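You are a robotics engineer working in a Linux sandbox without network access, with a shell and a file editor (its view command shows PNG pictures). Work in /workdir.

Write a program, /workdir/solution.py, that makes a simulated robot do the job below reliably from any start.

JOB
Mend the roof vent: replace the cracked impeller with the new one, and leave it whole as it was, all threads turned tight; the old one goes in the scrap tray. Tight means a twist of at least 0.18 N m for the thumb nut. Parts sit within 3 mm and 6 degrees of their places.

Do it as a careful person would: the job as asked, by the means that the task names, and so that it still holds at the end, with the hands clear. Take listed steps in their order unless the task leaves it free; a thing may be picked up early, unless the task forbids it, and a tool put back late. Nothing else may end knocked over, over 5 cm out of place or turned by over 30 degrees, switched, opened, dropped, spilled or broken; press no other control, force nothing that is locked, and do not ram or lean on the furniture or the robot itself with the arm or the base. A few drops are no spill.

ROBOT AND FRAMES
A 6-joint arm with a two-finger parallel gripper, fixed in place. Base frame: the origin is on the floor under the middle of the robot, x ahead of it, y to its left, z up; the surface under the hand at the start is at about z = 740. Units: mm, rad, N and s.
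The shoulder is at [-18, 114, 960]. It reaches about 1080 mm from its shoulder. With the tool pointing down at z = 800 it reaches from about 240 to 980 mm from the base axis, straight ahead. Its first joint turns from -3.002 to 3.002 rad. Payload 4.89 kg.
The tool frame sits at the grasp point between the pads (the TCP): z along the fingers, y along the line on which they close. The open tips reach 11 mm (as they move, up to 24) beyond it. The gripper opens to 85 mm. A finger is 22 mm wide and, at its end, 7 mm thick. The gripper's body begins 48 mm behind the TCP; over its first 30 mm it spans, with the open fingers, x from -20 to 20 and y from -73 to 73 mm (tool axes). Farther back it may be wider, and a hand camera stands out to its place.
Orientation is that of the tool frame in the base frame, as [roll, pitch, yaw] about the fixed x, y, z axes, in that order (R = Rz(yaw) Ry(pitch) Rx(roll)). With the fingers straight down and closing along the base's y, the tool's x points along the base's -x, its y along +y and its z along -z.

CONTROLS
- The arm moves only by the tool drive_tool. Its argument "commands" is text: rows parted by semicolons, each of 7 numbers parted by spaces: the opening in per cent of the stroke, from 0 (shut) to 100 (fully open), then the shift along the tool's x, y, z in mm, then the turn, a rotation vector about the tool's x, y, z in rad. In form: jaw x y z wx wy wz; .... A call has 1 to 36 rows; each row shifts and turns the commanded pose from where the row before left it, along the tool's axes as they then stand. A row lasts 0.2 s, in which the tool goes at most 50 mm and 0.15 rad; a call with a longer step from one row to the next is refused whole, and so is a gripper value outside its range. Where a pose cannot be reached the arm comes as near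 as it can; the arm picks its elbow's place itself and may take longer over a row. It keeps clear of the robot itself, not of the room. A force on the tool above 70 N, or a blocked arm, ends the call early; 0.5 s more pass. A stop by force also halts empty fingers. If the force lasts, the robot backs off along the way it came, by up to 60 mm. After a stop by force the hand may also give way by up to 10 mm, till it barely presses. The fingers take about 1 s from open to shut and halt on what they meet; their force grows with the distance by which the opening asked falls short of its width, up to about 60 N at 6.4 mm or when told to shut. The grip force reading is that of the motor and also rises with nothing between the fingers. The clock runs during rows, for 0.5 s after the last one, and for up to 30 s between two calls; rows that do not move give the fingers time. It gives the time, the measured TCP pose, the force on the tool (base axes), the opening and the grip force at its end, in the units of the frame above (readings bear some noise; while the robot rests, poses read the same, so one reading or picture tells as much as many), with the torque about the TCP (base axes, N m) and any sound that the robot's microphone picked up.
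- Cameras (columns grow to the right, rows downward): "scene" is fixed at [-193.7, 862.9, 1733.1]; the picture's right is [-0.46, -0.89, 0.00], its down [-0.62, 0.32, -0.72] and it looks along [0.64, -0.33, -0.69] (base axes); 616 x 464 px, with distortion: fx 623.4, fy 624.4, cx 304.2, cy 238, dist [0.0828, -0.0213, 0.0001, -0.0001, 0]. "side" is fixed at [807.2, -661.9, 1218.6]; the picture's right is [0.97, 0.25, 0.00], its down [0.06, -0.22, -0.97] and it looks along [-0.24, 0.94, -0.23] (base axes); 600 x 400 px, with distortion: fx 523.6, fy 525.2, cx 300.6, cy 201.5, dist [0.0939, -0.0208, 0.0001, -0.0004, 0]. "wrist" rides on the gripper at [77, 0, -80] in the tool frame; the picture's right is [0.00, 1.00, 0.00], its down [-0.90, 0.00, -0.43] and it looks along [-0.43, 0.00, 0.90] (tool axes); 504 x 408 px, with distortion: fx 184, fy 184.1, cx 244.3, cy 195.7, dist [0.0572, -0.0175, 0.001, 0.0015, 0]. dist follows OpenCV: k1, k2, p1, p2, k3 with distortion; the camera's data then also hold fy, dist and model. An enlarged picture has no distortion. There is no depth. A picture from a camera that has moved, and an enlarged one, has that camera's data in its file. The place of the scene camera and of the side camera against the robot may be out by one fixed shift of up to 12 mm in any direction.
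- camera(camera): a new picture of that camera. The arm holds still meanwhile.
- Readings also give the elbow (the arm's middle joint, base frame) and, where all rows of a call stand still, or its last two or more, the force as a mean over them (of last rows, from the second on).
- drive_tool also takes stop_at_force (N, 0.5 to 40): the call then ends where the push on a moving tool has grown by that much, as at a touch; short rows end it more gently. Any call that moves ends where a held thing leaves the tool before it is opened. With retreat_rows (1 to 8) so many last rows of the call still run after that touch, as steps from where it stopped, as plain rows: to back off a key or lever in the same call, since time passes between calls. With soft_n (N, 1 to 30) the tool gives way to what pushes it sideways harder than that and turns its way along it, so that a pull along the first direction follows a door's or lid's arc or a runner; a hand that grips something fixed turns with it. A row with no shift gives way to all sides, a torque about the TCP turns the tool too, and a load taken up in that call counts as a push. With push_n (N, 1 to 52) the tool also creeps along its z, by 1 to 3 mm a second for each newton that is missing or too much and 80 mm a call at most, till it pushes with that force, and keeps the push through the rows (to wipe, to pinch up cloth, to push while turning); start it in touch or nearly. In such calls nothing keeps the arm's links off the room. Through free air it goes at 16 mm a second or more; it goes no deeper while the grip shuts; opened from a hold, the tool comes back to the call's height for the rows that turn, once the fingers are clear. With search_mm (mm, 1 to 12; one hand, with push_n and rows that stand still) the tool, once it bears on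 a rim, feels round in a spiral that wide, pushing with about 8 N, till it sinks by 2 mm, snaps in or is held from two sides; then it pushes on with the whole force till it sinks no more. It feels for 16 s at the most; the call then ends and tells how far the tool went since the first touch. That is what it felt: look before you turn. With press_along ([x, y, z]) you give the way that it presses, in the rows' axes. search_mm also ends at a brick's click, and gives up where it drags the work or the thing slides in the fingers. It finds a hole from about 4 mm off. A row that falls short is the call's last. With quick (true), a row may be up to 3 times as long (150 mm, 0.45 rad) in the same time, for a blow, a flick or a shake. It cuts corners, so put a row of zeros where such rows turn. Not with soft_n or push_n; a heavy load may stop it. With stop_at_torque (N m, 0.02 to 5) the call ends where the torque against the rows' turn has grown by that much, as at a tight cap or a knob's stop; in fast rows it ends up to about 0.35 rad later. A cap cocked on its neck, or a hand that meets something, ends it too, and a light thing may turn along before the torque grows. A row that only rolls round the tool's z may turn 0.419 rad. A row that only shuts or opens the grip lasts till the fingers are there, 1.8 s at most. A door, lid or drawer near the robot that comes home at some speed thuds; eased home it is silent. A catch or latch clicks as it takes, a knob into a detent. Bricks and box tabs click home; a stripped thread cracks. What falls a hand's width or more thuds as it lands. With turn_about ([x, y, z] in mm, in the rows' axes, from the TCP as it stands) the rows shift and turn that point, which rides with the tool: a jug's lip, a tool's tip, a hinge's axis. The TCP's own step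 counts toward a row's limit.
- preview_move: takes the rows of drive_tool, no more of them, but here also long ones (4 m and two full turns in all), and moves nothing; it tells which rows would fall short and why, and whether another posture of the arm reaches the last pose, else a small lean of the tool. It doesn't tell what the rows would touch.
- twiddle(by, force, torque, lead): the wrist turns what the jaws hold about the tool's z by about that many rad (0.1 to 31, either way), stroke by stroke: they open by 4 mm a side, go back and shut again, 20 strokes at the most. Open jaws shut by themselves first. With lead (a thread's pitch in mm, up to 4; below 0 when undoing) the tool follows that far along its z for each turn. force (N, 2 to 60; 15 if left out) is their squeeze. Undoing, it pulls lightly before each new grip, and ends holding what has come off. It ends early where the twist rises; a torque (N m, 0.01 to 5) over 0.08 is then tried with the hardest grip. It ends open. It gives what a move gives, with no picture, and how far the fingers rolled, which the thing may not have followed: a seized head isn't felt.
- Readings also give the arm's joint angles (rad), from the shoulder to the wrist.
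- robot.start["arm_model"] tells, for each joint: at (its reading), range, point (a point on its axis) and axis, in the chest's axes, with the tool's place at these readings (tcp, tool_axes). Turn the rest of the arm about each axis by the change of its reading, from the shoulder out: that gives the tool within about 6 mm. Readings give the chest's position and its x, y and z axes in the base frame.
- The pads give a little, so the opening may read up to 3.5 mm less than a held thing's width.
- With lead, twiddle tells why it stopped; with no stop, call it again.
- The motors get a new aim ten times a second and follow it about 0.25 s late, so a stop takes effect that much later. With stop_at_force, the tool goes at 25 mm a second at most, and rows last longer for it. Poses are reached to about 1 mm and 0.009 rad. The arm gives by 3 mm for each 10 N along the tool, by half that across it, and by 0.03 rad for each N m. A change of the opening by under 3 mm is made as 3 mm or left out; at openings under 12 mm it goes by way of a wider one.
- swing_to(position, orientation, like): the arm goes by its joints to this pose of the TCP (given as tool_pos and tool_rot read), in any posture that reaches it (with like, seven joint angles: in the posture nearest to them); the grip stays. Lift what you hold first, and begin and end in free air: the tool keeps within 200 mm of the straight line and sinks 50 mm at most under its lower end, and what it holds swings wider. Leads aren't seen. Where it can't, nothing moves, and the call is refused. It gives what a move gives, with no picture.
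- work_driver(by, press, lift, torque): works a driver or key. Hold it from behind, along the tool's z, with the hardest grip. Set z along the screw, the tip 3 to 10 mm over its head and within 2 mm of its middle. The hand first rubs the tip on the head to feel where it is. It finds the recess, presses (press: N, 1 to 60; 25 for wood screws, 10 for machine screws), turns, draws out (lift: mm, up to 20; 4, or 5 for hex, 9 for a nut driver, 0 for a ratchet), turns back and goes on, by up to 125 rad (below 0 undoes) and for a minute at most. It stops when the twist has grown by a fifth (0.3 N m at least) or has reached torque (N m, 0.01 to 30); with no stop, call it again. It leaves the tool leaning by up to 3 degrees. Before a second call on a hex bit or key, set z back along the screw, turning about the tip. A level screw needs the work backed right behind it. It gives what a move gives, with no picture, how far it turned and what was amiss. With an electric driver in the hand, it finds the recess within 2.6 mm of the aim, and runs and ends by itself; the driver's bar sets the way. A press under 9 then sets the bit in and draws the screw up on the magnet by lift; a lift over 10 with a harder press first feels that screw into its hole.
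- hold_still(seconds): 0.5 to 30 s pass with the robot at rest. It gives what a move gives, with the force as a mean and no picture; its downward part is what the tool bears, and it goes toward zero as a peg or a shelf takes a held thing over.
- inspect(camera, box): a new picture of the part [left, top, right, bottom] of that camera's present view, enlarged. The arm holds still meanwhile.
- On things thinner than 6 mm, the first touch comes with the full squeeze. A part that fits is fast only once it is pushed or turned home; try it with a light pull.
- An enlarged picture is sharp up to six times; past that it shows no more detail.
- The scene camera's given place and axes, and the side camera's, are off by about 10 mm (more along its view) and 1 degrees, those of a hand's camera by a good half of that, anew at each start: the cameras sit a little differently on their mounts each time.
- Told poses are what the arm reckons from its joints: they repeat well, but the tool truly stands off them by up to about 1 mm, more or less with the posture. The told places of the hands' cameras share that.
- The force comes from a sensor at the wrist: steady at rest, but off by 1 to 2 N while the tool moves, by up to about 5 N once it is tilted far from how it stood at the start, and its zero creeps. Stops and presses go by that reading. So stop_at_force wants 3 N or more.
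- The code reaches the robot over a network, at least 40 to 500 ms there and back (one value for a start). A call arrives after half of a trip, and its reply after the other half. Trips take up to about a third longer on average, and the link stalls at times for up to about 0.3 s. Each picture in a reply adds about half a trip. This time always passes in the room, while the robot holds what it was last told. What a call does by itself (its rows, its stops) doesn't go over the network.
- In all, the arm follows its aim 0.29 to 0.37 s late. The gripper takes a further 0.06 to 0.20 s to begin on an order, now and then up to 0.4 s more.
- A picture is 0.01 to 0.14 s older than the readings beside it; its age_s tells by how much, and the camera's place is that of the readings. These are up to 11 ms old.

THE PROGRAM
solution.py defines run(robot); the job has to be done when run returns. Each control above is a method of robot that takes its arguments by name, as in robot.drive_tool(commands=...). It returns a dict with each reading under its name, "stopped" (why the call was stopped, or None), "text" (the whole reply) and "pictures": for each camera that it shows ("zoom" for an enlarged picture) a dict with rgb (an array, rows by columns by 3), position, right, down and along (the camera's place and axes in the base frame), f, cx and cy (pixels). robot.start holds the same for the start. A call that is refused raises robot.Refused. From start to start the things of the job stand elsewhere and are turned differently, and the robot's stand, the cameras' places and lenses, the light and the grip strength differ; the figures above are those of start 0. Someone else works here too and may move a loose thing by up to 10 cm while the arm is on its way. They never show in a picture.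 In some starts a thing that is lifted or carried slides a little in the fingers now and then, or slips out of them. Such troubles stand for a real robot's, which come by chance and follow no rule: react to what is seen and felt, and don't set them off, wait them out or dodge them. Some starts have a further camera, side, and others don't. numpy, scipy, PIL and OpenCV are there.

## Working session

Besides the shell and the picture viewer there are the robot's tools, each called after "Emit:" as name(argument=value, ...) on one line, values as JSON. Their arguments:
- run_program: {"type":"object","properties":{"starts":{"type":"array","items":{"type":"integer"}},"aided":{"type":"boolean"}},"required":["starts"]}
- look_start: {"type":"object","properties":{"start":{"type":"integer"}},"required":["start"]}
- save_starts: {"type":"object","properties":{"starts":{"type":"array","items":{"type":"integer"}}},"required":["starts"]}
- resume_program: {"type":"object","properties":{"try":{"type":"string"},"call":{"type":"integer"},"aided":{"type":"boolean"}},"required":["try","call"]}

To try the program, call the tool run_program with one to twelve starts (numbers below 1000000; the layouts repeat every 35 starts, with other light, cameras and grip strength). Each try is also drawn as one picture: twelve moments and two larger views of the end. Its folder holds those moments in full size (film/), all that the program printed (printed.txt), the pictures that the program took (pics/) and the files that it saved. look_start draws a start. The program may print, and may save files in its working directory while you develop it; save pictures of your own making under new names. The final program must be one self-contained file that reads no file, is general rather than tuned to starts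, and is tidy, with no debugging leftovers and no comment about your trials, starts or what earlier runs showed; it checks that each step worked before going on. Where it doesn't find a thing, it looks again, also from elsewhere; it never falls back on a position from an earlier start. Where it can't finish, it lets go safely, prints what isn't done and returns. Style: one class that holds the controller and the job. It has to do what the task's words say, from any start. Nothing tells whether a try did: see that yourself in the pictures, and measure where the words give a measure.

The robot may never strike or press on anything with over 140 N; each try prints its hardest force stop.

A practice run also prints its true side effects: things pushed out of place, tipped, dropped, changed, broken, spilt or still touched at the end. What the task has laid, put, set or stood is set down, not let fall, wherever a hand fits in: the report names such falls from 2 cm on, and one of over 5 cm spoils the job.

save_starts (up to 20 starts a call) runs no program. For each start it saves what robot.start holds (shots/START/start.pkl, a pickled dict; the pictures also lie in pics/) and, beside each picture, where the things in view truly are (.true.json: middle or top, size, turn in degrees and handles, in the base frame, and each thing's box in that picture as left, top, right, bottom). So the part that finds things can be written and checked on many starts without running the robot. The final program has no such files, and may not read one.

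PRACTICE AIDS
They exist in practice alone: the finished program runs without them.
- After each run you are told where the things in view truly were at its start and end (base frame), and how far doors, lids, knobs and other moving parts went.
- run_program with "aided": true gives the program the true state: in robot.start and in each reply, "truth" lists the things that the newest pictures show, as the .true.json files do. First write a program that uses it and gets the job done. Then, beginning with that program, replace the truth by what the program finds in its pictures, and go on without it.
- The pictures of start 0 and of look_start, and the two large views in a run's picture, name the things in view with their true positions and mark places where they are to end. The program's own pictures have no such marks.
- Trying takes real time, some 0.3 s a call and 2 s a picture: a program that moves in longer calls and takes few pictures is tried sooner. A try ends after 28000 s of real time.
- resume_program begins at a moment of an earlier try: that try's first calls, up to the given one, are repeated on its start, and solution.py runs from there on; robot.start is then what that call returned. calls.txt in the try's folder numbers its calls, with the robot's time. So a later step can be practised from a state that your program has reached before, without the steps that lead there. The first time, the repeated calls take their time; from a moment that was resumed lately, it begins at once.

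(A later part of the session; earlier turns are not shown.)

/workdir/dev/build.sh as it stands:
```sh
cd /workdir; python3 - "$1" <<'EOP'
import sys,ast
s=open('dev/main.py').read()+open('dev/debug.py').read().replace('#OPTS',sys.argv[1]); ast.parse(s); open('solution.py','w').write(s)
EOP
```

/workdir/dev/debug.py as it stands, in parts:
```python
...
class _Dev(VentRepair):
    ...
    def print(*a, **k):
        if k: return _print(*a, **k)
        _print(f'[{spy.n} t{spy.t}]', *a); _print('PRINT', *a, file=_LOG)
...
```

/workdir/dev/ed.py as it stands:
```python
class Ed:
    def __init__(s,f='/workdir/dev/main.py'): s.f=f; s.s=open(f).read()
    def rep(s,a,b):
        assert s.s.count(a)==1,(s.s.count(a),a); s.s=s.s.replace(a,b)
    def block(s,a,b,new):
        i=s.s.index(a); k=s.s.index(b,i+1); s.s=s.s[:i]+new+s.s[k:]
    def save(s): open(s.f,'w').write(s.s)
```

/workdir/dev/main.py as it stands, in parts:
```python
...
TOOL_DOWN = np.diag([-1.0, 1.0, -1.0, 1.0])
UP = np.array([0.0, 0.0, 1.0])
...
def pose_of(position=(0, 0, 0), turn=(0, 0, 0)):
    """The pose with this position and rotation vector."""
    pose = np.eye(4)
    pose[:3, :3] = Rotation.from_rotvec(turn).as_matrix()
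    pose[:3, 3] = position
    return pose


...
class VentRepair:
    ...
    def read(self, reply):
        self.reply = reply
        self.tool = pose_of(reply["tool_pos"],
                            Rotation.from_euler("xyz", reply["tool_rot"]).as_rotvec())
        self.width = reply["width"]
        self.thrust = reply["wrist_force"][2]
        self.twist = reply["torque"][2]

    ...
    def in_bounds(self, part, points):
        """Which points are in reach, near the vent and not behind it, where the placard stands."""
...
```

```bash
cd /workdir; cat dev/debug.py; cat dev/ed.py; cat runs/039_start197/log.txt | head -150
```

```text
# ======== DEV WRAPPER ========
import time as _time, traceback as _tb, pickle as _pk
np.set_printoptions(precision=2, suppress=True, linewidth=200)
_LOG = open('log.txt', 'w', buffering=1)
def _log(*a): _LOG.write(' '.join(map(str, a)) + '\n')
STATIC = None; PHASE = 1; EXP = None; DROP = None; MAXDROP = 5; SALT = 1
#OPTS

class _Spy:
    def __init__(s, r): s.r = r; s.start = r.start; s.Refused = r.Refused; s.n = 0; s.truth = {}; s.t = 0; s.job = None; s.drops = 0; s.rng = np.random.default_rng([SALT] + [abs(int(10 * x)) for x in r.start['tool_pos']] + [int(r.start['pictures']['scene']['f'] * 10)] if 'pictures' in r.start and 'scene' in r.start['pictures'] else 1)
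    def __getattr__(s, name):
        def call(**k):
            s.n += 1
            rep = None
            job = s.job
            if DROP and name == 'drive_tool' and job and job.held and s.drops < MAXDROP and _tb.extract_stack()[-3].name == 'move' and job.underside() > job.bench - 5:
                rows = k['commands'].split('; ')
                hit = np.nonzero(s.rng.random(len(rows)) < DROP[job.held.name])[0]
                if len(hit):
                    s.drops += 1; i = hit[0]
                    rows = rows[:i] + ['%.1f ' % ((job.held.waist + 12) / .85) + r.split(' ', 1)[1] for r in rows[i:i + 4]]
                    s.r.drive_tool(commands='; '.join(rows)); s.n += 1
                    s.r.drive_tool(commands='0 0 0 0 0 0 0;0 0 0 0 0 0 0' if 0 else '%.1f 0 0 0 0 0 0' % ((job.held.waist + 12) / .85)); s.n += 1
                    rep = dict(s.r.camera(camera='scene')); rep.update(s.r.hold_still(seconds=1.0)); s.n += 1
                    rep.update(width=0.0, stopped='injected: the held thing left the tool')
                    tr = [t for t in s.r.camera(camera='wrist').get('truth', []) if t['name'] == _TRUE.get(job.held.name, job.held.name)]; s.n += 1
                    print('DROP', job.held.name, 'tool rel', np.round(np.array(rep['tool_pos']) - job.vent), '->', [(np.round(t['centre'] - job.vent).tolist(), t['tilt']) for t in tr])
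            if rep is None: rep = getattr(s.r, name)(**k)
            for t in rep.get('truth', []) or []: s.truth[t['name']] = t
            if 'tool_pos' in rep and name not in ('camera', 'inspect'):
                s.t = rep['t']
                who = [f.name for f in _tb.extract_stack()[:-1] if f.name not in ('<module>','run','mend','follow','_wrapped')][-3:]
                extra = [l[:75] for l in rep['text'].split('\n') if l.split(':')[0] not in ('t','tool_pos','tool_rot','wrist_force','torque','width','grip_force','joint angles','elbow','chest position','chest axes',"joints allow a turn about the tool's z of",'mean force')]
                _log(f"{s.n} t{rep['t']}", '/'.join(who), rep['tool_pos'], rep['tool_rot'], 'F', rep['wrist_force'], 'Tz', rep['torque'][2], 'w', rep['width'], *extra)
            return rep
        return call
_TRUE = {'cowl': 'vent cowl'}
_CNT = [0]
def _desc(p): return f"{p[:3,3]} tilt {np.degrees(tilt_of(p)):.1f} yaw {np.degrees(yaw_of(p)):.1f}"
class _Dev(VentRepair):
    def match(s, view, part, guess, *a, **k):
        t0 = _time.process_time(); fit = super().match(view, part, guess, *a, **k); _CNT[0] += 1
        tr = s.robot.truth.get(_TRUE.get(part.name, part.name))
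        _log(f"  MATCH#{_CNT[0]} {s.robot.n} {part.name} {view.camera} held={bool(s.held)} guess {guess[:3,3]} ->", f"q {fit.quality:.2f} n {len(fit.points)} {_desc(fit.pose)}" if fit else None, f"cpu {_time.process_time()-t0:.1f}", tr and f"TRUE {tr['centre'][:2]} {tr['foot_top_z'][1]} tilt {tr['tilt']} yaw {tr['yaw']}")
        st = {k: getattr(s, k) for k in ('tool', 'width', 'bench', 'vent', 'mount', 'held', 'grip')}; st['held'] = s.held and s.held.name
        v = {k: x for k, x in vars(view).items() if k not in ('tensor', 'rgb', 'field')}; v['png'] = cv2.imencode('.png', view.rgb)[1].tobytes()
        _pk.dump(dict(state=st, view=v, part=part.name, guess=guess, pose=fit and fit.pose, q=fit and fit.quality, truth=tr), open(f'm{_CNT[0]:03d}.pkl', 'wb'))
        return fit
    def cylinder(s, outlines, guess):
        r = super().cylinder(outlines, guess); _CNT[0] += 1; tr = s.robot.truth.get('thumb nut')
        _log(f"  CYL#{_CNT[0]} {s.robot.n} views {len(outlines)} mid {r[0] - s.vent} tilt {np.degrees(np.arccos(r[1][2])):.0f} misfit {r[2]:.2f}", tr and f"TRUE {tr['centre'] - s.vent} tilt {tr['tilt']}")
        vs = []
        for view, reach in outlines:
            v = {k: x for k, x in vars(view).items() if k not in ('tensor', 'rgb', 'field')}; v['png'] = cv2.imencode('.png', view.rgb)[1].tobytes(); vs.append((v, reach))
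        _pk.dump(dict(views=vs, guess=guess, result=r, truth=tr, vent=s.vent), open(f'c{_CNT[0]:03d}.pkl', 'wb'))
        return r
    def take(s, part):
        _log('  TAKE', part.name, {SUNKEN_NUT: 'SUNK', EDGEWISE_NUT: 'EDGE', UPTURNED_NUT: 'UPTURNED'}.get(s.shape[part], ''), _desc(s.where[part])); s.story.append({UPTURNED_COWL: 'C', EDGEWISE_NUT: 'E', UPTURNED_NUT: 'U', SUNKEN_NUT: 'S', OLD: 'o', NEW: 'w'}.get(s.shape[part], 'n')); return super().take(part)
    story = []
    def adjust(s, fits, top=None):
        k = super().adjust(fits, top); _log('  ADJUST', k, s.mount[:3, 3], np.degrees(Rotation.from_matrix(s.mount[:3, :3]).as_rotvec())); return k
    def check_grip(s):
        g = s.grip; r = super().check_grip()
        _log('  GRIP', s.held.name, r, 'pos', s.grip[:3, 3], 'change', s.grip[:3, 3] - g[:3, 3], 'rot', np.degrees(Rotation.from_matrix(s.grip[:3, :3] @ g[:3, :3].T).as_rotvec())); return r
    def spot_tray(s, view):
        r = super().spot_tray(view); _log('  TRAY', r, s.tray is not None and _desc(s.tray), s.robot.truth.get('scrap', {}).get('top')); return r
    def bring(s, part, deliver, *a):
        _log('==== BRING', part.name, deliver.__name__, 'call', s.robot.n); return super().bring(part, deliver, *a)
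_print = print
def run(robot):
    global print
    spy = _Spy(robot)
    def print(*a, **k):
        if k: return _print(*a, **k)
        _print(f'[{spy.n} t{spy.t}]', *a); _print('PRINT', *a, file=_LOG)
    spy.job = _Dev(spy)
    try: globals()[EXP](spy.job, spy) if EXP else spy.job.mend()
    except Exception as e: _log(_tb.format_exc()); _print('CRASH', repr(e)[:150], [f.name for f in _tb.extract_tb(e.__traceback__)][-3:])
def _truth(j, spy, name):
    for cam in ('wrist', 'scene'):
        tr = [t for t in spy.camera(camera=cam).get('truth', []) if t['name'] == _TRUE.get(name, name)]
        if tr: return tr[0]
def _drop(j, spy, rmax=125):
    part = j.held
    a = spy.rng.uniform(-1, 1); d = j.vent_frame()[:3, :3] @ np.array([-np.cos(a), np.sin(a), 0])
    h = j.travel_height() - j.tool[2, 3] + j.underside() - j.bench
    far, near = (j.holding_at(j.vent + r * d + h * UP, j.easy_yaw(j.vent)) for r in (170, 0))
    inbound = spy.rng.random() < 0.5
    if not STATIC: j.travel(far if inbound else near)
    else: j.rise()
    path = j.leg(j.aim, near) + [near] * 3 if inbound else [near] + j.leg(j.aim, far) + [far] * 2
    k = spy.rng.integers(0, 4) if inbound else spy.rng.integers(1, 3)
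    if STATIC:
        r = spy.rng.uniform(*STATIC); j.move(j.holding_at(j.vent + r * d + h * UP, j.easy_yaw(j.vent))); path = [j.aim] * 3; k = 0
    poses = [j.aim] + path; rows = []
    for i, (b, c) in enumerate(zip(poses, poses[1:])):
        st = inv(b) @ c; rows.append(' '.join('%.4f' % v for v in [0 if i < k else (part.waist + 14) / .85, *st[:3, 3], *Rotation.from_matrix(st[:3, :3]).as_rotvec()]))
    j.read(spy.drive_tool(commands='; '.join(rows))); j.aim = j.tool.copy(); j.opening = (part.waist + 14) / .85
    j.held = None; j.where[part] = j.landing(part, path[min(k + 1, len(path) - 1)] @ j.grip); j.fallen.add(part)
    spy.hold_still(seconds=2.0)
    j.travel(j.pointing_down(apply(j.vent_frame(), np.array([-60, 0, 200]))))
    t = _truth(j, spy, part.name)
    rel = t and np.array(t['centre']) - j.vent
    print('DROP', part.name, round(r) if STATIC else ('in' if inbound else 'out', k), '->', t and f"r {norm(rel[:2]):.0f} z {rel[2]:.0f} tilt {t['tilt']}")
    return t
def rescue(j, spy):
    j.find_vent(); j.bring(COWL, j.park, j.parked)
    if PHASE == 2:
        j.bring(NUT, j.park, j.parked); j.bring(OLD, j.scrap, j.scrapped); j.bring(NEW, j.fit_impeller, j.secured)
    global print
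    loud = print
    def quiet(*a, **k): _log('PRINT', *a); j.story.append('[' + ' '.join(map(str, a))[13:34] + ']' if 'Setback' in str(a[0]) else '')
    for n in range(MAXDROP):
        print = quiet
        for _ in range(4):
            try: j.let_go(); j.survey(); j.find(NUT); j.take(NUT); j.rise(); break
            except RuntimeError: pass
        print = loud
        t = _drop(j, spy); j.story.clear(); print = quiet
        if t and t['centre'][2] < 700: break
        try: j.bring_nut(j.park, j.parked); ok = True
        except (RuntimeError, LookupError) as e: ok = False; j.story.append(str(e)[10:])
        print = loud
        t = _truth(j, spy, 'thumb nut')
        print('   ', ok, ''.join(j.story)[:200], t and t['tilt'])
        if not ok: break
        if not j.fitted(): j.bring(NEW, j.fit_impeller, j.secured)
    j.withdraw()
def flip(j, spy):
    j.find_vent(); j.bring(COWL, j.park, j.parked); j.bring(NUT, j.park, j.parked)
    def tr():
        t = _truth(j, spy, 'thumb nut'); return t and (np.round(t['centre'] - j.vent).tolist(), t['tilt'])
    j.take(NUT); j.stand_on_edge(); j.rise(); print('edge', tr())
    j.find(NUT); j.take(NUT); j.topple(); j.rise(); print('toppled', tr()); j.story.clear()
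    j.bring(NUT, j.park, j.parked); print(''.join(j.story), tr())
def profile(j, spy):
    cam = 'side' if 'side' in j.lenses else 'scene'
    eye = j.lenses[cam].pose[:3, 3]; p = j.tool[:3, 3].copy(); p[2] = 1000
    d = p - eye; yaw = np.arctan2(d[1], d[0])
    for n, (w, turn) in enumerate(((25, 0), (38, 0), (25, np.pi / 2))):
        j.jaws(w); j.move(pose_of(p, (yaw + turn) * UP) @ TOOL_DOWN)
        v = j.zoom(cam, p + 20 * UP, 70); im = v.rgb[:, :, ::-1].copy()
        _pk.dump(dict(view={k: x for k, x in vars(v).items() if k not in ('tensor', 'field')}, tool=j.tool, width=j.width), open(f'p{n}.pkl', 'wb'))
def drops(j, spy):
    global print
    loud = print
    def quiet(*a, **k): _log('PRINT', *a); j.story.append('[' + ' '.join(map(str, a))[13:44] + ']' if 'Setback' in str(a[0]) else '')
    j.find_vent()
    steps = [(COWL, j.park, j.parked), (NUT, j.park, j.parked), (OLD, j.scrap, j.scrapped), (NEW, j.fit_impeller, j.secured), (NUT, j.screw_on, j.secured), (COWL, j.snap_on, j.secured)]
    for n, (part, deliver, arrived) in enumerate(steps):
        j.story.clear(); left = [n in STEPS]
        def sabotage():
            global print
            if left[0]:
                left[0] = False; print = loud
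                try: _drop(j, spy)
                finally: print = quiet
                raise RuntimeError('the forced drop')
            deliver()
        print = quiet
        try: j.bring_nut(sabotage, arrived) if part == NUT else j.bring(part, sabotage, arrived); ok = True
        except (RuntimeError, LookupError) as e: ok = False; j.story.append(str(e))
        print = loud
        if n in STEPS or not ok: print('   ', ok, ''.join(j.story)[:160])
        if not ok or n == max(STEPS): break
    j.withdraw()
def routes(j, spy):
    global print
    loud = print
    def quiet(*a, **k): _log('PRINT', *a)
    j.find_vent(); j.survey(); out = []
    spot = j.clear_spots(COWL)[0]
    for n in range(MAXDROP):
        print = quiet
        try:
            j.let_go(); j.find(COWL); j.take(COWL); j.rise()
            d = (j.tray[:3, 3] if ROUTE == 'tray' else spot) - j.vent; d /= norm(d)
            prof = ((0, 95), (84, 95), (100, 68), (140, 68), (185, 25)) if ROUTE == 'hug' else ((0, 100), (230, 100)) if ROUTE == 'flat' else ((0, 95), (190, 95))
            P = [j.holding_at(j.vent + r * d + h * UP, 0) for r, h in prof]
            j.travel(P[0])
        except (RuntimeError, LookupError) as e: out.append(str(e)[:30]); break
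        if ROUTE == 'hug':
            s = np.r_[0, np.cumsum(norm(np.diff(np.array(prof), axis=0), axis=1))]
            path = [j.holding_at(j.vent + np.interp(x, s, [p[0] for p in prof]) * d + np.interp(x, s, [p[1] for p in prof]) * UP, 0) for x in np.r_[np.arange(25, s[-1], 33), s[-1]]]
        else: path = j.leg(j.aim, P[-1])
        k = spy.rng.integers(*KS); path = (path + [path[-1]] * 3)[:k + 3]
        poses = [j.aim] + path; rows = []
        for i, (b, c) in enumerate(zip(poses, poses[1:])):
            st = inv(b) @ c; rows.append(' '.join('%.4f' % v for v in [0 if i < k else 70, *st[:3, 3], *Rotation.from_matrix(st[:3, :3]).as_rotvec()]))
        j.read(spy.drive_tool(commands='; '.join(rows))); j.aim = j.tool.copy(); j.opening = 70
        j.held = None; j.fallen.add(COWL); spy.hold_still(seconds=3.0)
        j.move(raised(j.aim, 80)); t = _truth(j, spy, 'cowl'); rel = t and np.array(t['centre']) - j.vent
        out.append(f"k{k}:" + (f"r{norm(rel[:2]):.0f}/{t['tilt']}" if t and rel[2] > 0 else 'floor'))
        if not t or rel[2] < 0 or t['tilt'] > 50: break
        j.where[COWL] = pose_of(np.array(t['centre']) + 42 * UP)
    loud(ROUTE, *out)
def _dump(j, view, tag, truth):
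    st = {k: getattr(j, k) for k in ('tool', 'width', 'bench', 'vent', 'mount', 'held', 'grip')}; st['held'] = j.held and j.held.name
    v = {k: x for k, x in vars(view).items() if k not in ('tensor', 'rgb', 'field')}; v['png'] = cv2.imencode('.png', view.rgb)[1].tobytes()
    _pk.dump(dict(state=st, view=v, part='cowl', guess=None, truth=truth), open(f'u{tag}.pkl', 'wb'))
def _fling(j, spy):
    spot = j.clear_spots(COWL)[0]
    for n in range(5):
        try: j.let_go(); j.find(COWL); j.take(COWL); j.rise(); j.travel(j.holding_at(j.vent + 100 * UP, 0))
        except RuntimeError: continue
        d = (spot - j.vent) / norm(spot - j.vent)
        path = j.leg(j.aim, j.holding_at(j.vent + 230 * d + 100 * UP, 0)); k = spy.rng.integers(1, 3)
        poses = [j.aim] + path[:k + 3]; rows = []
        for i, (b, c) in enumerate(zip(poses, poses[1:])):
            st = inv(b) @ c; rows.append(' '.join('%.4f' % v for v in [0 if i < k else 70, *st[:3, 3], *Rotation.from_matrix(st[:3, :3]).as_rotvec()]))
        j.read(spy.drive_tool(commands='; '.join(rows))); j.aim = j.tool.copy(); j.opening = 70
        j.held = None; j.fallen.add(COWL); j.where[COWL] = j.landing(COWL, j.tool @ j.grip); spy.hold_still(seconds=1.0)
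        j.move(raised(j.aim, 30)); t = _truth(j, spy, 'cowl'); rel = t and np.array(t['centre']) - j.vent
        print('FLUNG', f"r{norm(rel[:2]):.0f}/{t['tilt']}" if t and rel[2] > 0 else 'floor')
        if not t or rel[2] < 0: return None
        if t['tilt'] > 50: return t
def upviews(j, spy):
    j.find_vent(); j.survey()
    if not _fling(j, spy): return
    for n, view in enumerate(j.lookouts()): _dump(j, view, f'L{n}', spy.truth['vent cowl'])
    t = spy.truth['vent cowl']; guess = pose_of(np.array(t['centre']) + 40 * UP)
    _dump(j, j.close_up(COWL, guess, 25, 'scene'), 'S', t)
< truncated lines 224-271 >
...]
22 t43.5 stand_back/travel/move [496.1, 466.0, 1018.8] [-3.142, 0.004, -2.533] F [0.6, 0.5, -0.1] Tz 0.01 w 0.0
  TRAY True [726.43 439.25 739.  ] tilt 0.0 yaw 45.8 [725.0, 435.0, 744.0]
24 t45.1 let_go/rise/move [496.1, 466.1, 1018.8] [-3.142, 0.004, -2.533] F [0.9, 0.5, 0.0] Tz 0.01 w 0.0
25 t46.9 _fling/find/jaws [496.2, 466.1, 1018.8] [-3.142, 0.004, -2.533] F [0.6, 0.4, 0.1] Tz 0.02 w 46.1
26 t49.0 examine/travel/move [598.1, 575.6, 921.3] [-3.14, -0.002, -2.494] F [1.5, -0.1, 0.2] Tz -0.01 w 46.1
  MATCH#9 27 cowl wrist held=False guess [598.43 575.25 872.  ] -> q 0.97 n 178 [598.35 575.2  872.03] tilt 0.1 yaw 0.0 cpu 0.2 TRUE [598.0, 576.0] 873.0 tilt 0 yaw -45.0
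  TAKE cowl  [598.35 575.2  872.03] tilt 0.1 yaw 0.0
28 t50.8 take/grasp/move [598.1, 575.6, 921.3] [-3.14, -0.002, -2.494] F [1.6, 0.2, 0.2] Tz -0.01 w 46.1
29 t54.5 take/grasp/feel [598.1, 575.0, 875.8] [-3.14, -0.002, -2.494] F [0.7, 0.7, 0.4] Tz 0.02 w 46.1
30 t56.0 grasp/close_on/jaws [597.7, 575.9, 876.2] [3.141, -0.002, -2.492] F [-0.9, 2.5, 0.8] Tz 0.05 w 29.5
  MATCH#10 31 cowl wrist held=True guess [598.35 575.2  872.03] -> q 0.90 n 142 [598.49 575.18 871.9 ] tilt 0.2 yaw -0.0 cpu 0.2 TRUE [598.0, 576.0] 873.0 tilt 0 yaw -45.0
  GRIP cowl True pos [-0.2  -1.06  4.3 ] change [-0.1  -0.1   0.12] rot [-0.02  0.1   0.  ]
32 t57.8 take/pull_off/rest [597.7, 575.9, 876.2] [3.141, 0.0, -2.492] F [-0.8, 2.5, 1.0] Tz 0.05 w 29.5
33 t59.7 take/pull_off/nudge [597.7, 575.9, 876.2] [3.141, -0.002, -2.492] F [0.5, 5.2, -14.1] Tz 0.06 w 29.5
34 t61.6 take/pull_off/nudge [598.4, 574.7, 890.9] [-3.14, -0.002, -2.494] F [0.5, 1.0, -1.3] Tz 0.02 w 29.5 heard: pop
35 t63.2 _fling/rise/move [598.7, 574.9, 929.1] [-3.14, -0.002, -2.494] F [1.1, 0.3, -1.3] Tz 0.0 w 29.5
36 t64.5 _fling/travel/move [597.5, 576.1, 928.4] [-3.14, -0.002, -2.494] F [1.3, 0.0, -1.5] Tz 0.0 w 29.5
37 t66.0 _run_code/upright/_fling [522.2, 462.2, 928.1] [3.14, 0.005, -2.493] F [1.3, 0.3, 0.1] Tz 0.0 w 59.5
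38 t67.7 _run_code/upright/_fling [522.2, 462.7, 928.1] [-3.141, 0.002, -2.492] F [0.9, 0.4, 0.1] Tz 0.0 w 59.5
39 t69.0 upright/_fling/move [522.2, 462.4, 958.2] [-3.141, 0.002, -2.492] F [1.0, 0.6, -1.0] Tz -0.02 w 59.5
PRINT FLUNG r283/180
==== RESCUE 40
==== BRING cowl park call 40
41 t70.5 let_go/rise/move [522.2, 462.4, 958.1] [-3.141, 0.002, -2.492] F [0.7, 0.6, -0.9] Tz -0.02 w 59.5
42 t71.7 bring/find/jaws [522.2, 462.4, 958.1] [-3.141, 0.002, -2.492] F [1.1, 0.4, -0.6] Tz -0.02 w 45.6
43 t73.2 scout/travel/move [473.1, 429.4, 939.3] [3.14, 0.0, -2.559] F [1.4, 0.9, 0.4] Tz 0.0 w 45.6
  MATCH#11 44 cowl wrist held=False guess [523.01 461.5  824.  ] -> None cpu 0.4 TRUE [443.0, 339.0] 825.0 tilt 180 yaw -20.0
  MATCH#12 44 cowl wrist held=False guess [523.01 461.5  824.  ] -> None cpu 0.8 TRUE [443.0, 339.0] 825.0 tilt 180 yaw -20.0
45 t76.3 lookouts/travel/move [536.9, 509.9, 939.2] [-3.141, -0.002, -2.52] F [1.2, 0.4, 0.1] Tz 0.0 w 45.6
  MATCH#13 47 cowl wrist held=False guess [574.43 551.25 824.  ] -> None cpu 0.4 TRUE [443.0, 339.0] 825.0 tilt 180 yaw -20.0
  MATCH#14 47 cowl wrist held=False guess [574.43 551.25 824.  ] -> None cpu 0.8 TRUE [443.0, 339.0] 825.0 tilt 180 yaw -20.0
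  MATCH#15 48 cowl wrist held=False guess [466.43 367.25 824.  ] -> None cpu 0.4 TRUE [443.0, 339.0] 825.0 tilt 180 yaw -20.0
  MATCH#16 48 cowl wrist held=False guess [466.43 367.25 824.  ] -> None cpu 0.7 TRUE [443.0, 339.0] 825.0 tilt 180 yaw -20.0
  MATCH#17 49 cowl wrist held=False guess [598.43 575.25 872.  ] -> None cpu 0.4 TRUE [443.0, 339.0] 825.0 tilt 180 yaw -20.0
  MATCH#18 49 cowl wrist held=False guess [598.43 575.25 872.  ] -> None cpu 0.7 TRUE [443.0, 339.0] 825.0 tilt 180 yaw -20.0
  MATCH#19 50 cowl wrist held=False guess [402.43 599.25 824.  ] -> None cpu 0.4 TRUE [443.0, 339.0] 825.0 tilt 180 yaw -20.0
  MATCH#20 50 cowl wrist held=False guess [402.43 599.25 824.  ] -> None cpu 1.0 TRUE [443.0, 339.0] 825.0 tilt 180 yaw -20.0
51 t84.4 lookouts/travel/move [503.2, 664.4, 938.6] [-3.136, -0.001, -2.328] F [1.0, 0.6, 0.5] Tz -0.02 w 45.6
  MATCH#21 53 cowl wrist held=False guess [630.43 519.25 824.  ] -> None cpu 0.4 TRUE [443.0, 339.0] 825.0 tilt 180 yaw -20.0
  MATCH#22 53 cowl wrist held=False guess [630.43 519.25 824.  ] -> None cpu 1.0 TRUE [443.0, 339.0] 825.0 tilt 180 yaw -20.0
  MATCH#23 54 cowl wrist held=False guess [566.43 587.25 824.  ] -> None cpu 0.4 TRUE [443.0, 339.0] 825.0 tilt 180 yaw -20.0
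  MATCH#24 54 cowl wrist held=False guess [566.43 587.25 824.  ] -> None cpu 1.0 TRUE [443.0, 339.0] 825.0 tilt 180 yaw -20.0
  MATCH#25 55 cowl wrist held=False guess [598.43 575.25 872.  ] -> None cpu 0.4 TRUE [443.0, 339.0] 825.0 tilt 180 yaw -20.0
  MATCH#26 55 cowl wrist held=False guess [598.43 575.25 872.  ] -> None cpu 1.0 TRUE [443.0, 339.0] 825.0 tilt 180 yaw -20.0
  MATCH#27 56 cowl wrist held=False guess [338.43 703.25 824.  ] -> None cpu 0.5 TRUE [443.0, 339.0] 825.0 tilt 180 yaw -20.0
  MATCH#28 56 cowl wrist held=False guess [338.43 703.25 824.  ] -> None cpu 1.0 TRUE [443.0, 339.0] 825.0 tilt 180 yaw -20.0
  MATCH#29 57 cowl wrist held=False guess [390.43 779.25 824.  ] -> None cpu 0.4 TRUE [443.0, 339.0] 825.0 tilt 180 yaw -20.0
  MATCH#30 57 cowl wrist held=False guess [390.43 779.25 824.  ] -> None cpu 1.0 TRUE [443.0, 339.0] 825.0 tilt 180 yaw -20.0
58 t95.5 lookouts/travel/move [693.3, 486.2, 938.6] [3.142, -0.004, -2.658] F [0.4, 0.7, 0.4] Tz -0.01 w 45.6
  MATCH#31 60 cowl wrist held=False guess [606.43 539.25 824.  ] -> None cpu 0.4 TRUE [443.0, 339.0] 825.0 tilt 180 yaw -20.0
  MATCH#32 60 cowl wrist held=False guess [606.43 539.25 824.  ] -> None cpu 1.1 TRUE [443.0, 339.0] 825.0 tilt 180 yaw -20.0
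  MATCH#33 61 cowl wrist held=False guess [598.43 575.25 872.  ] -> None cpu 0.4 TRUE [443.0, 339.0] 825.0 tilt 180 yaw -20.0
  MATCH#34 61 cowl wrist held=False guess [598.43 575.25 872.  ] -> None cpu 1.2 TRUE [443.0, 339.0] 825.0 tilt 180 yaw -20.0
  MATCH#35 62 cowl wrist held=False guess [674.43 475.25 824.  ] -> None cpu 0.4 TRUE [443.0, 339.0] 825.0 tilt 180 yaw -20.0
  MATCH#36 62 cowl wrist held=False guess [674.43 475.25 824.  ] -> None cpu 1.1 TRUE [443.0, 339.0] 825.0 tilt 180 yaw -20.0
  MATCH#37 63 cowl wrist held=False guess [726.43 399.25 824.  ] -> None cpu 0.4 TRUE [443.0, 339.0] 825.0 tilt 180 yaw -20.0
  MATCH#38 63 cowl wrist held=False guess [726.43 399.25 824.  ] -> None cpu 1.0 TRUE [443.0, 339.0] 825.0 tilt 180 yaw -20.0
  MATCH#39 64 cowl wrist held=False guess [846.43 287.25 824.  ] -> None cpu 0.4 TRUE [443.0, 339.0] 825.0 tilt 180 yaw -20.0
  MATCH#40 64 cowl wrist held=False guess [846.43 287.25 824.  ] -> None cpu 0.8 TRUE [443.0, 339.0] 825.0 tilt 180 yaw -20.0
65 t110.7 lookouts/travel/move [591.8, 568.3, 938.8] [3.14, 0.002, 0.208] F [0.8, 0.4, 0.2] Tz 0.0 w 45.6
  MATCH#41 67 cowl wrist held=False guess [598.43 575.25 872.  ] -> None cpu 0.4 TRUE [443.0, 339.0] 825.0 tilt 180 yaw -20.0
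  MATCH#42 67 cowl wrist held=False guess [598.43 575.25 872.  ] -> None cpu 1.0 TRUE [443.0, 339.0] 825.0 tilt 180 yaw -20.0
  MATCH#43 68 cowl wrist held=False guess [662.43 531.25 824.  ] -> None cpu 0.4 TRUE [443.0, 339.0] 825.0 tilt 180 yaw -20.0
  MATCH#44 68 cowl wrist held=False guess [662.43 531.25 824.  ] -> None cpu 1.0 TRUE [443.0, 339.0] 825.0 tilt 180 yaw -20.0
  MATCH#45 69 cowl wrist held=False guess [714.43 455.25 824.  ] -> None cpu 0.2 TRUE [443.0, 339.0] 825.0 tilt 180 yaw -20.0
  MATCH#46 69 cowl wrist held=False guess [714.43 455.25 824.  ] -> None cpu 1.1 TRUE [443.0, 339.0] 825.0 tilt 180 yaw -20.0
  MATCH#47 70 cowl wrist held=False guess [654.43 691.25 824.  ] -> None cpu 0.4 TRUE [443.0, 339.0] 825.0 tilt 180 yaw -20.0
  MATCH#48 70 cowl wrist held=False guess [654.43 691.25 824.  ] -> None cpu 1.1 TRUE [443.0, 339.0] 825.0 tilt 180 yaw -20.0
71 t123.0 lookouts/travel/move [338.8, 517.3, 939.2] [3.138, -0.002, -2.292] F [1.4, 0.2, -0.8] Tz -0.01 w 45.6
  MATCH#49 73 cowl wrist held=False guess [598.43 575.25 872.  ] -> None cpu 0.0 TRUE [443.0, 339.0] 825.0 tilt 180 yaw -20.0
  MATCH#50 73 cowl wrist held=False guess [598.43 575.25 872.  ] -> None cpu 0.0 TRUE [443.0, 339.0] 825.0 tilt 180 yaw -20.0
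  MATCH#51 74 cowl wrist held=False guess [418.43 355.25 824.  ] -> None cpu 0.4 TRUE [443.0, 339.0] 825.0 tilt 180 yaw -20.0
  MATCH#52 74 cowl wrist held=False guess [418.43 355.25 824.  ] -> None cpu 1.0 TRUE [443.0, 339.0] 825.0 tilt 180 yaw -20.0
  MATCH#53 75 cowl wrist held=False guess [386.43 599.25 824.  ] -> None cpu 0.4 TRUE [443.0, 339.0] 825.0 tilt 180 yaw -20.0
  MATCH#54 75 cowl wrist held=False guess [386.43 599.25 824.  ] -> None cpu 0.6 TRUE [443.0, 339.0] 825.0 tilt 180 yaw -20.0
  MATCH#55 76 cowl wrist held=False guess [178.43 539.25 824.  ] -> None cpu 0.3 TRUE [443.0, 339.0] 825.0 tilt 180 yaw -20.0
  MATCH#56 76 cowl wrist held=False guess [178.43 539.25 824.  ] -> None cpu 0.9 TRUE [443.0, 339.0] 825.0 tilt 180 yaw -20.0
77 t130.7 lookouts/travel/move [557.9, 311.7, 938.8] [3.14, -0.003, -2.808] F [0.7, 0.3, 0.1] Tz 0.01 w 45.6
  MATCH#57 79 cowl wrist held=False guess [566.43 515.25 824.  ] -> None cpu 0.4 TRUE [443.0, 339.0] 825.0 tilt 180 yaw -20.0
  MATCH#58 79 cowl wrist held=False guess [566.43 515.25 824.  ] -> None cpu 0.6 TRUE [443.0, 339.0] 825.0 tilt 180 yaw -20.0
  MATCH#59 80 cowl wrist held=False guess [598.43 575.25 872.  ] -> None cpu 0.0 TRUE [443.0, 339.0] 825.0 tilt 180 yaw -20.0
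  MATCH#60 80 cowl wrist held=False guess [598.43 575.25 872.  ] -> None cpu 0.5 TRUE [443.0, 339.0] 825.0 tilt 180 yaw -20.0
  MATCH#61 81 cowl wrist held=False guess [446.43 331.25 824.  ] -> None cpu 0.4 TRUE [443.0, 339.0] 825.0 tilt 180 yaw -20.0
  MATCH#62 81 cowl wrist held=False guess [446.43 331.25 824.  ] -> q 0.83 n 318 [443.38 337.5  823.93] tilt 0.2 yaw -0.0 cpu 0.9 TRUE [443.0, 339.0] 825.0 tilt 180 yaw -20.0
82 t136.5 scout/travel/move [389.4, 310.7, 939.3] [-3.14, -0.005, -2.689] F [0.9, 0.9, 0.3] Tz 0.01 w 45.6
  MATCH#63 83 cowl wrist held=False guess [443.38 337.5  823.93] -> None cpu 0.4 TRUE [443.0, 339.0] 825.0 tilt 180 yaw -20.0
  MATCH#64 83 cowl wrist held=False guess [443.38 337.5  823.93] -> q 0.79 n 260 [443.77 337.79 824.32] tilt 0.1 yaw -0.0 cpu 0.8 TRUE [443.0, 339.0] 825.0 tilt 180 yaw -20.0
84 t139.6 descend/travel/move [417.6, 391.3, 939.5] [3.14, -0.003, -2.688] F [0.8, 0.3, -0.2] Tz -0.01 w 45.6
85 t142.7 scout/descend/feel [417.6, 391.1, 882.8] [3.14, -0.003, -2.688] F [0.9, 0.8, -0.1] Tz 0.02 w 45.6
86 t144.1 examine/travel/move [417.6, 391.1, 883.0] [3.14, -0.003, -2.688] F [1.0, 0.8, 0.1] Tz 0.02 w 45.6
  MATCH#65 87 cowl wrist held=False guess [443.77 337.79 824.32] -> None cpu 0.3 TRUE [443.0, 339.0] 825.0 tilt 180 yaw -20.0
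  MATCH#66 87 cowl wrist held=False guess [443.77 337.79 824.32] -> q 0.81 n 280 [443.76 337.55 824.38] tilt 0.2 yaw 0.0 cpu 0.8 TRUE [443.0, 339.0] 825.0 tilt 180 yaw -20.0
  TAKE cowl  [443.76 337.55 824.38] tilt 0.2 yaw -0.1
88 t146.7 take/grasp/move [417.6, 391.1, 882.9] [3.14, -0.003, -2.688] F [1.2, 0.6, 0.0] Tz 0.02 w 45.6
89 t150.6 take/grasp/feel [418.3, 391.0, 838.2] [3.14, -0.003, -2.688] F [0.8, 0.6, 0.3] Tz 0.03 w 45.6
90 t152.3 grasp/close_on/jaws [418.2, 390.9, 838.3] [3.14, -0.004, -2.69] F [0.8, 0.2, 0.7] Tz 0.02 w 2.4
  MATCH#67 91 cowl wrist held=True guess [443.76 337.55 824.38] -> q 0.74 n 195 [444.07 338.37 824.47] tilt 0.4 yaw -0.0 cpu 0.5 TRUE [443.0, 339.0] 825.0 tilt 180 yaw -19.0
  GRIP cowl True pos [ -0.4  -58.58  13.73] change [-0.63  0.6  -0.09] rot [0.22 0.2  0.  ]
92 t154.6 turn_over/travel/move [421.6, 394.6, 939.1] [-3.138, -0.035, -2.688] F [0.9, 0.2, -0.1] Tz -0.01 w 0.0 stopped in row 5: the held thing left the tool; the commanded pose is now t
PRINT Setback: the cowl slipped out of the fingers
93 t155.9 let_go/rise/move [421.8, 394.7, 938.8] [-3.138, -0.035, -2.688] F [1.0, 0.6, -0.1] Tz 0.01 w 0.0
94 t157.7 bring/find/jaws [421.8, 394.7, 938.8] [-3.138, -0.035, -2.688] F [0.8, 0.7, -0.2] Tz 0.01 w 46.1
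95 t159.4 scout/travel/move [393.5, 315.5, 939.0] [3.14, -0.002, -2.681] F [0.5, 1.0, -0.3] Tz -0.01 w 46.1
  MATCH#68 96 cowl wrist held=False guess [447.23 341.87 824.  ] -> None cpu 0.2 TRUE [429.0, 369.0] 825.0 tilt 180 yaw -21.0
  MATCH#69 96 cowl wrist held=False guess [447.23 341.87 824.  ] -> q 0.82 n 291 [429.61 367.62 824.17] tilt 0.1 yaw 0.0 cpu 0.7 TRUE [429.0, 369.0] 825.0 tilt 180 yaw -21.0
97 t162.2 descend/travel/move [400.4, 418.9, 939.2] [3.14, 0.0, -2.616] F [0.9, 0.1, 0.3] Tz 0.02 w 46.1
98 t165.3 scout/descend/feel [400.3, 418.7, 882.6] [3.14, 0.0, -2.618] F [1.2, 0.8, 0.4] Tz 0.01 w 46.1
99 t166.7 examine/travel/move [400.3, 418.7, 882.8] [3.14, 0.0, -2.618] F [1.1, 0.6, 0.2] Tz 0.01 w 46.1
  MATCH#70 100 cowl wrist held=False guess [429.61 367.62 824.17] -> None cpu 0.2 TRUE [429.0, 369.0] 825.0 tilt 180 yaw -21.0
  MATCH#71 100 cowl wrist held=False guess [429.61 367.62 824.17] -> q 0.79 n 284 [429.92 367.55 824.39] tilt 0.1 yaw 0.0 cpu 0.8 TRUE [429.0, 369.0] 825.0 tilt 180 yaw -21.0
PRINT Taking the cowl again
  TAKE cowl  [429.92 367.55 824.39] tilt 0.1 yaw 0.1
101 t169.2 take/grasp/move [400.3, 418.7, 882.8] [3.14, 0.0, -2.618] F [1.0, 0.7, 0.6] Tz 0.01 w 46.1
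102 t173.1 take/grasp/feel [400.6, 418.3, 837.8] [3.14, 0.0, -2.618] F [0.8, 0.3, 0.7] Tz 0.02 w 46.1
103 t174.8 grasp/close_on/jaws [400.5, 418.2, 837.8] [3.14, -0.002, -2.618] F [0.5, 0.3, 0.4] Tz 0.0 w 3.1
  MATCH#72 104 cowl wrist held=True guess [429.92 367.55 824.39] -> q 0.79 n 193 [434.13 370.41 824.65] tilt 1.0 yaw -0.0 cpu 0.7 TRUE [433.0, 371.0] 827.0 tilt 179 yaw -16.0
  GRIP cowl True pos [ -5.26 -58.22  13.05] change [-5.08  0.37 -0.27] rot [0.33 0.94 0.  ]
105 t179.6 turn_over/travel/move [475.9, 452.7, 845.7] [-3.084, -0.508, -2.759] F [1.7, 0.9, -0.9] Tz -0.01 w 3.1
106 t183.2 turn_over/lay_down/feel [475.6, 453.0, 830.1] [-3.08, -0.511, -2.763] F [1.5, 1.8, -0.9] Tz 0.03 w 3.1 stopped in row 15: the force on the tool changed by as much as was asked; t
107 t184.5 lay_down/release/jaws [475.6, 453.0, 830.1] [-3.08, -0.511, -2.763] F [1.7, 1.4, -0.4] Tz 0.03 w 18.0
108 t186.1 turn_over/lay_down/move [493.3, 462.4, 865.0] [-3.08, -0.511, -2.763] F [1.6, 1.5, -0.7] Tz 0.0 w 18.0
109 t187.8 bring/turn_over/jaws [493.3, 462.5, 865.0] [-3.08, -0.511, -2.763] F [1.7, 1.4, -0.7] Tz 0.0 w 76.1
110 t195.7 bring/turn_over/move [397.5, 342.9, 908.6] [-2.101, -0.002, -1.061] F [-0.8, -0.7, 0.2] Tz 0.08 w 76.1
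111 t197.2 bring/turn_over/move [398.3, 342.6, 853.3] [-2.101, 0.0, -1.061] F [-1.1, -0.4, -0.2] Tz 0.04 w 76.1
112 t201.0 bring/turn_over/feel [431.7, 361.8, 830.7] [-2.103, 0.0, -1.061] F [-0.9, -0.1, -0.2] Tz 0.02 w 76.1
113 t203.1 turn_over/close_on/jaws [431.6, 361.8, 830.8] [-2.101, -0.002, -1.061] F [-1.0, -0.3, 0.1] Tz 0.03 w 58.3
114 t211.1 bring/turn_over/move [431.9, 362.2, 845.3] [2.105, 0.005, 2.079] F [-0.6, 0.0, -1.4] Tz 0.03 w 55.9
115 t212.0 bring/turn_over/move [431.8, 362.3, 845.3] [2.105, 0.005, 2.079] F [-0.6, -0.4, -1.4] Tz 0.06 w 55.9
```

```bash
cd /workdir/dev; awk 'length>100 {print FILENAME": "FNR": "$0}' main.py; cat ed.py; python3 -m pyflakes main.py 2>&1 | head; sed -n '/^def upright/,$p' debug.py; cat ../runs/039_start197/printed.txt
```

```text
main.py: 683:         score, guesses = cv2.GaussianBlur(score * shown * self.in_bounds(part, points), (0, 0), 1), []
main.py: 1305:         tools = [high_side @ pose_of(turn=roll * UP) @ TOOL_DOWN for roll in (np.pi / 2, -np.pi / 2)]
class Ed:
    def __init__(s,f='/workdir/dev/main.py'): s.f=f; s.s=open(f).read()
    def rep(s,a,b):
        assert s.s.count(a)==1,(s.s.count(a),a); s.s=s.s.replace(a,b)
    def block(s,a,b,new):
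        i=s.s.index(a); k=s.s.index(b,i+1); s.s=s.s[:i]+new+s.s[k:]
    def save(s): open(s.f,'w').write(s.s)
python3.13: No module named pyflakes
def upright(j, spy):
    global print
    loud = print
    def quiet(*a, **k): _log('PRINT', *a); j.story.append('[' + ' '.join(map(str, a))[9:50] + ']' if 'Setback' in str(a[0]) else '')
    j.find_vent(); j.survey()
    for n in range(MAXDROP):
        t = _fling(j, spy)
        if not t: break
        j.story.clear(); print = quiet; _log('==== RESCUE', spy.n)
        survey, j.survey = j.survey, lambda: None
        try: j.bring(COWL, j.park, j.parked); ok = True
        except (RuntimeError, LookupError) as e: ok = False; j.story.append(str(e))
        j.survey = survey; print = loud; t = _truth(j, spy, 'cowl')
        print('   ', ok, ''.join(j.story)[:200], t and t['tilt'])
        if not ok: break
    j.withdraw()
[40 t69.0] FLUNG r283/180
[136 t245.8]     True C[the cowl slipped out of the fingers]C 0
```

```bash
cd /workdir/dev; cp main.py main_v6.py; python3 - <<'EOP'
from ed import Ed
e=Ed()
e.rep("""        score, guesses = cv2.GaussianBlur(score * shown * self.in_bounds(part, points), (0, 0), 1), []
""","""        score = cv2.GaussianBlur(score * shown * self.in_bounds(part, points), (0, 0), 1)
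        guesses = []
""")
e.rep("""        tools = [high_side @ pose_of(turn=roll * UP) @ TOOL_DOWN for roll in (np.pi / 2, -np.pi / 2)]
""","""        tools = [high_side @ pose_of(turn=side * np.pi / 2 * UP) @ TOOL_DOWN for side in (1, -1)]
""")
e.save()
EOP
awk 'length>100 {print FILENAME": "FNR": "$0}' main.py
python3 - <<'EOP'
import ast,re
s=open('/workdir/dev/main.py').read()
t=ast.parse(s)
names=set()
for n in ast.walk(t):
    if isinstance(n,(ast.FunctionDef,)): names.add(n.name)
    if isinstance(n,ast.Name) and isinstance(n.ctx,ast.Store): names.add(n.id)
    if isinstance(n,ast.Attribute) and isinstance(n.ctx,ast.Store): names.add(n.attr)
    if isinstance(n,ast.alias): names.add(n.asname or n.name)
print([n for n in names if len(re.findall(r'\b'+n+r'\b',s))<2])
EOP
sh build.sh "EXP='flip'"
```

```text
['run', '__init__']
```

Emit:
run_program(starts=[201,202,203], aided=true)

```text
start 201: the program ran to its end; ended at 441 s after 230 calls; force stops 0; side effects: none; picture: runs/040_start201/film.png
truly, at the start (base frame, mm): new impeller middle [526.0, 637.0, 759.0], turned 75.0 degrees; vent cowl middle [668.0, 506.0, 831.0], turned -45.0 degrees; cracked impeller middle [669.0, 505.0, 795.0], turned -45.0 degrees; scrap top [795.0, 364.0, 744.0], turned -45.0 degrees
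truly, at the end (base frame, mm): new impeller middle [526.0, 637.0, 759.0], turned 75.0 degrees; thumb nut middle [408.0, 431.0, 747.0], turned -9.0 degrees; vent cowl middle [533.0, 321.0, 782.0], turned -45.0 degrees; cracked impeller middle [669.0, 505.0, 795.0], turned -45.0 degrees; scrap top [795.0, 364.0, 744.0], turned -45.0 degrees; scrap tray middle [795.0, 364.0, 755.0], turned -45.0 degrees
[148 t267.6] edge ([-198.0, -12.0, 14.0], 90)
[170 t317.4] toppled None
[212 t402.9] Taking the thumb nut again
[230 t440.4] UE ([-261.0, -74.0, 7.0], 0)

start 202: the program ran to its end; ended at 469 s after 228 calls; force stops 0; side effects: none; picture: runs/040_start202/film.png
truly, at the start (base frame, mm): new impeller middle [521.0, 760.0, 759.0], turned 81.0 degrees; vent cowl middle [668.0, 647.0, 831.0], turned -45.0 degrees; cracked impeller middle [669.0, 646.0, 795.0], turned -45.0 degrees; scrap top [795.0, 506.0, 744.0], turned -45.0 degrees
truly, at the end (base frame, mm): new impeller middle [521.0, 760.0, 759.0], turned 81.0 degrees; thumb nut middle [469.0, 655.0, 747.0], turned 6.0 degrees; vent cowl middle [497.0, 495.0, 782.0], turned -45.0 degrees; cracked impeller middle [669.0, 646.0, 795.0], turned -45.0 degrees; scrap top [795.0, 506.0, 744.0], turned -45.0 degrees; scrap tray middle [795.0, 506.0, 755.0], turned -45.0 degrees; leaflet middle [853.0, 808.0, 873.0], turned -37.0 degrees
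[151 t289.8] edge ([-29.0, -237.0, 13.0], 90)
[172 t344.3] toppled ([-24.0, -220.0, 5.0], 180)
[212 t434.0] Taking the thumb nut again
[228 t468.1] UE ([-200.0, 8.0, 6.0], 0)

start 203: the program ran to its end; ended at 446 s after 237 calls; force stops 0; side effects: none; picture: runs/040_start203/film.png
truly, at the start (base frame, mm): new impeller middle [604.0, 624.0, 759.0], turned -9.0 degrees; vent cowl middle [704.0, 541.0, 831.0], turned -45.0 degrees; cracked impeller middle [705.0, 540.0, 795.0], turned -45.0 degrees; scrap top [831.0, 400.0, 744.0], turned -45.0 degrees
truly, at the end (base frame, mm): new impeller middle [604.0, 624.0, 759.0], turned -9.0 degrees; thumb nut middle [489.0, 592.0, 747.0], turned -84.0 degrees; vent cowl middle [573.0, 354.0, 782.0], turned -45.0 degrees; cracked impeller middle [705.0, 540.0, 795.0], turned -45.0 degrees; scrap top [831.0, 400.0, 744.0], turned -45.0 degrees; scrap tray middle [831.0, 400.0, 755.0], turned -45.0 degrees; leaflet middle [897.0, 716.0, 873.0], turned -46.0 degrees
[152 t268.0] edge ([-189.0, -44.0, 15.0], 90)
[173 t315.5] toppled ([-184.0, -35.0, 7.0], 180)
[215 t400.9] Taking the thumb nut again
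[237 t445.1] UE ([-215.0, 52.0, 8.0], 0)
```

```bash
cd /workdir/dev; sh build.sh ""
```

```text
(no output)
```

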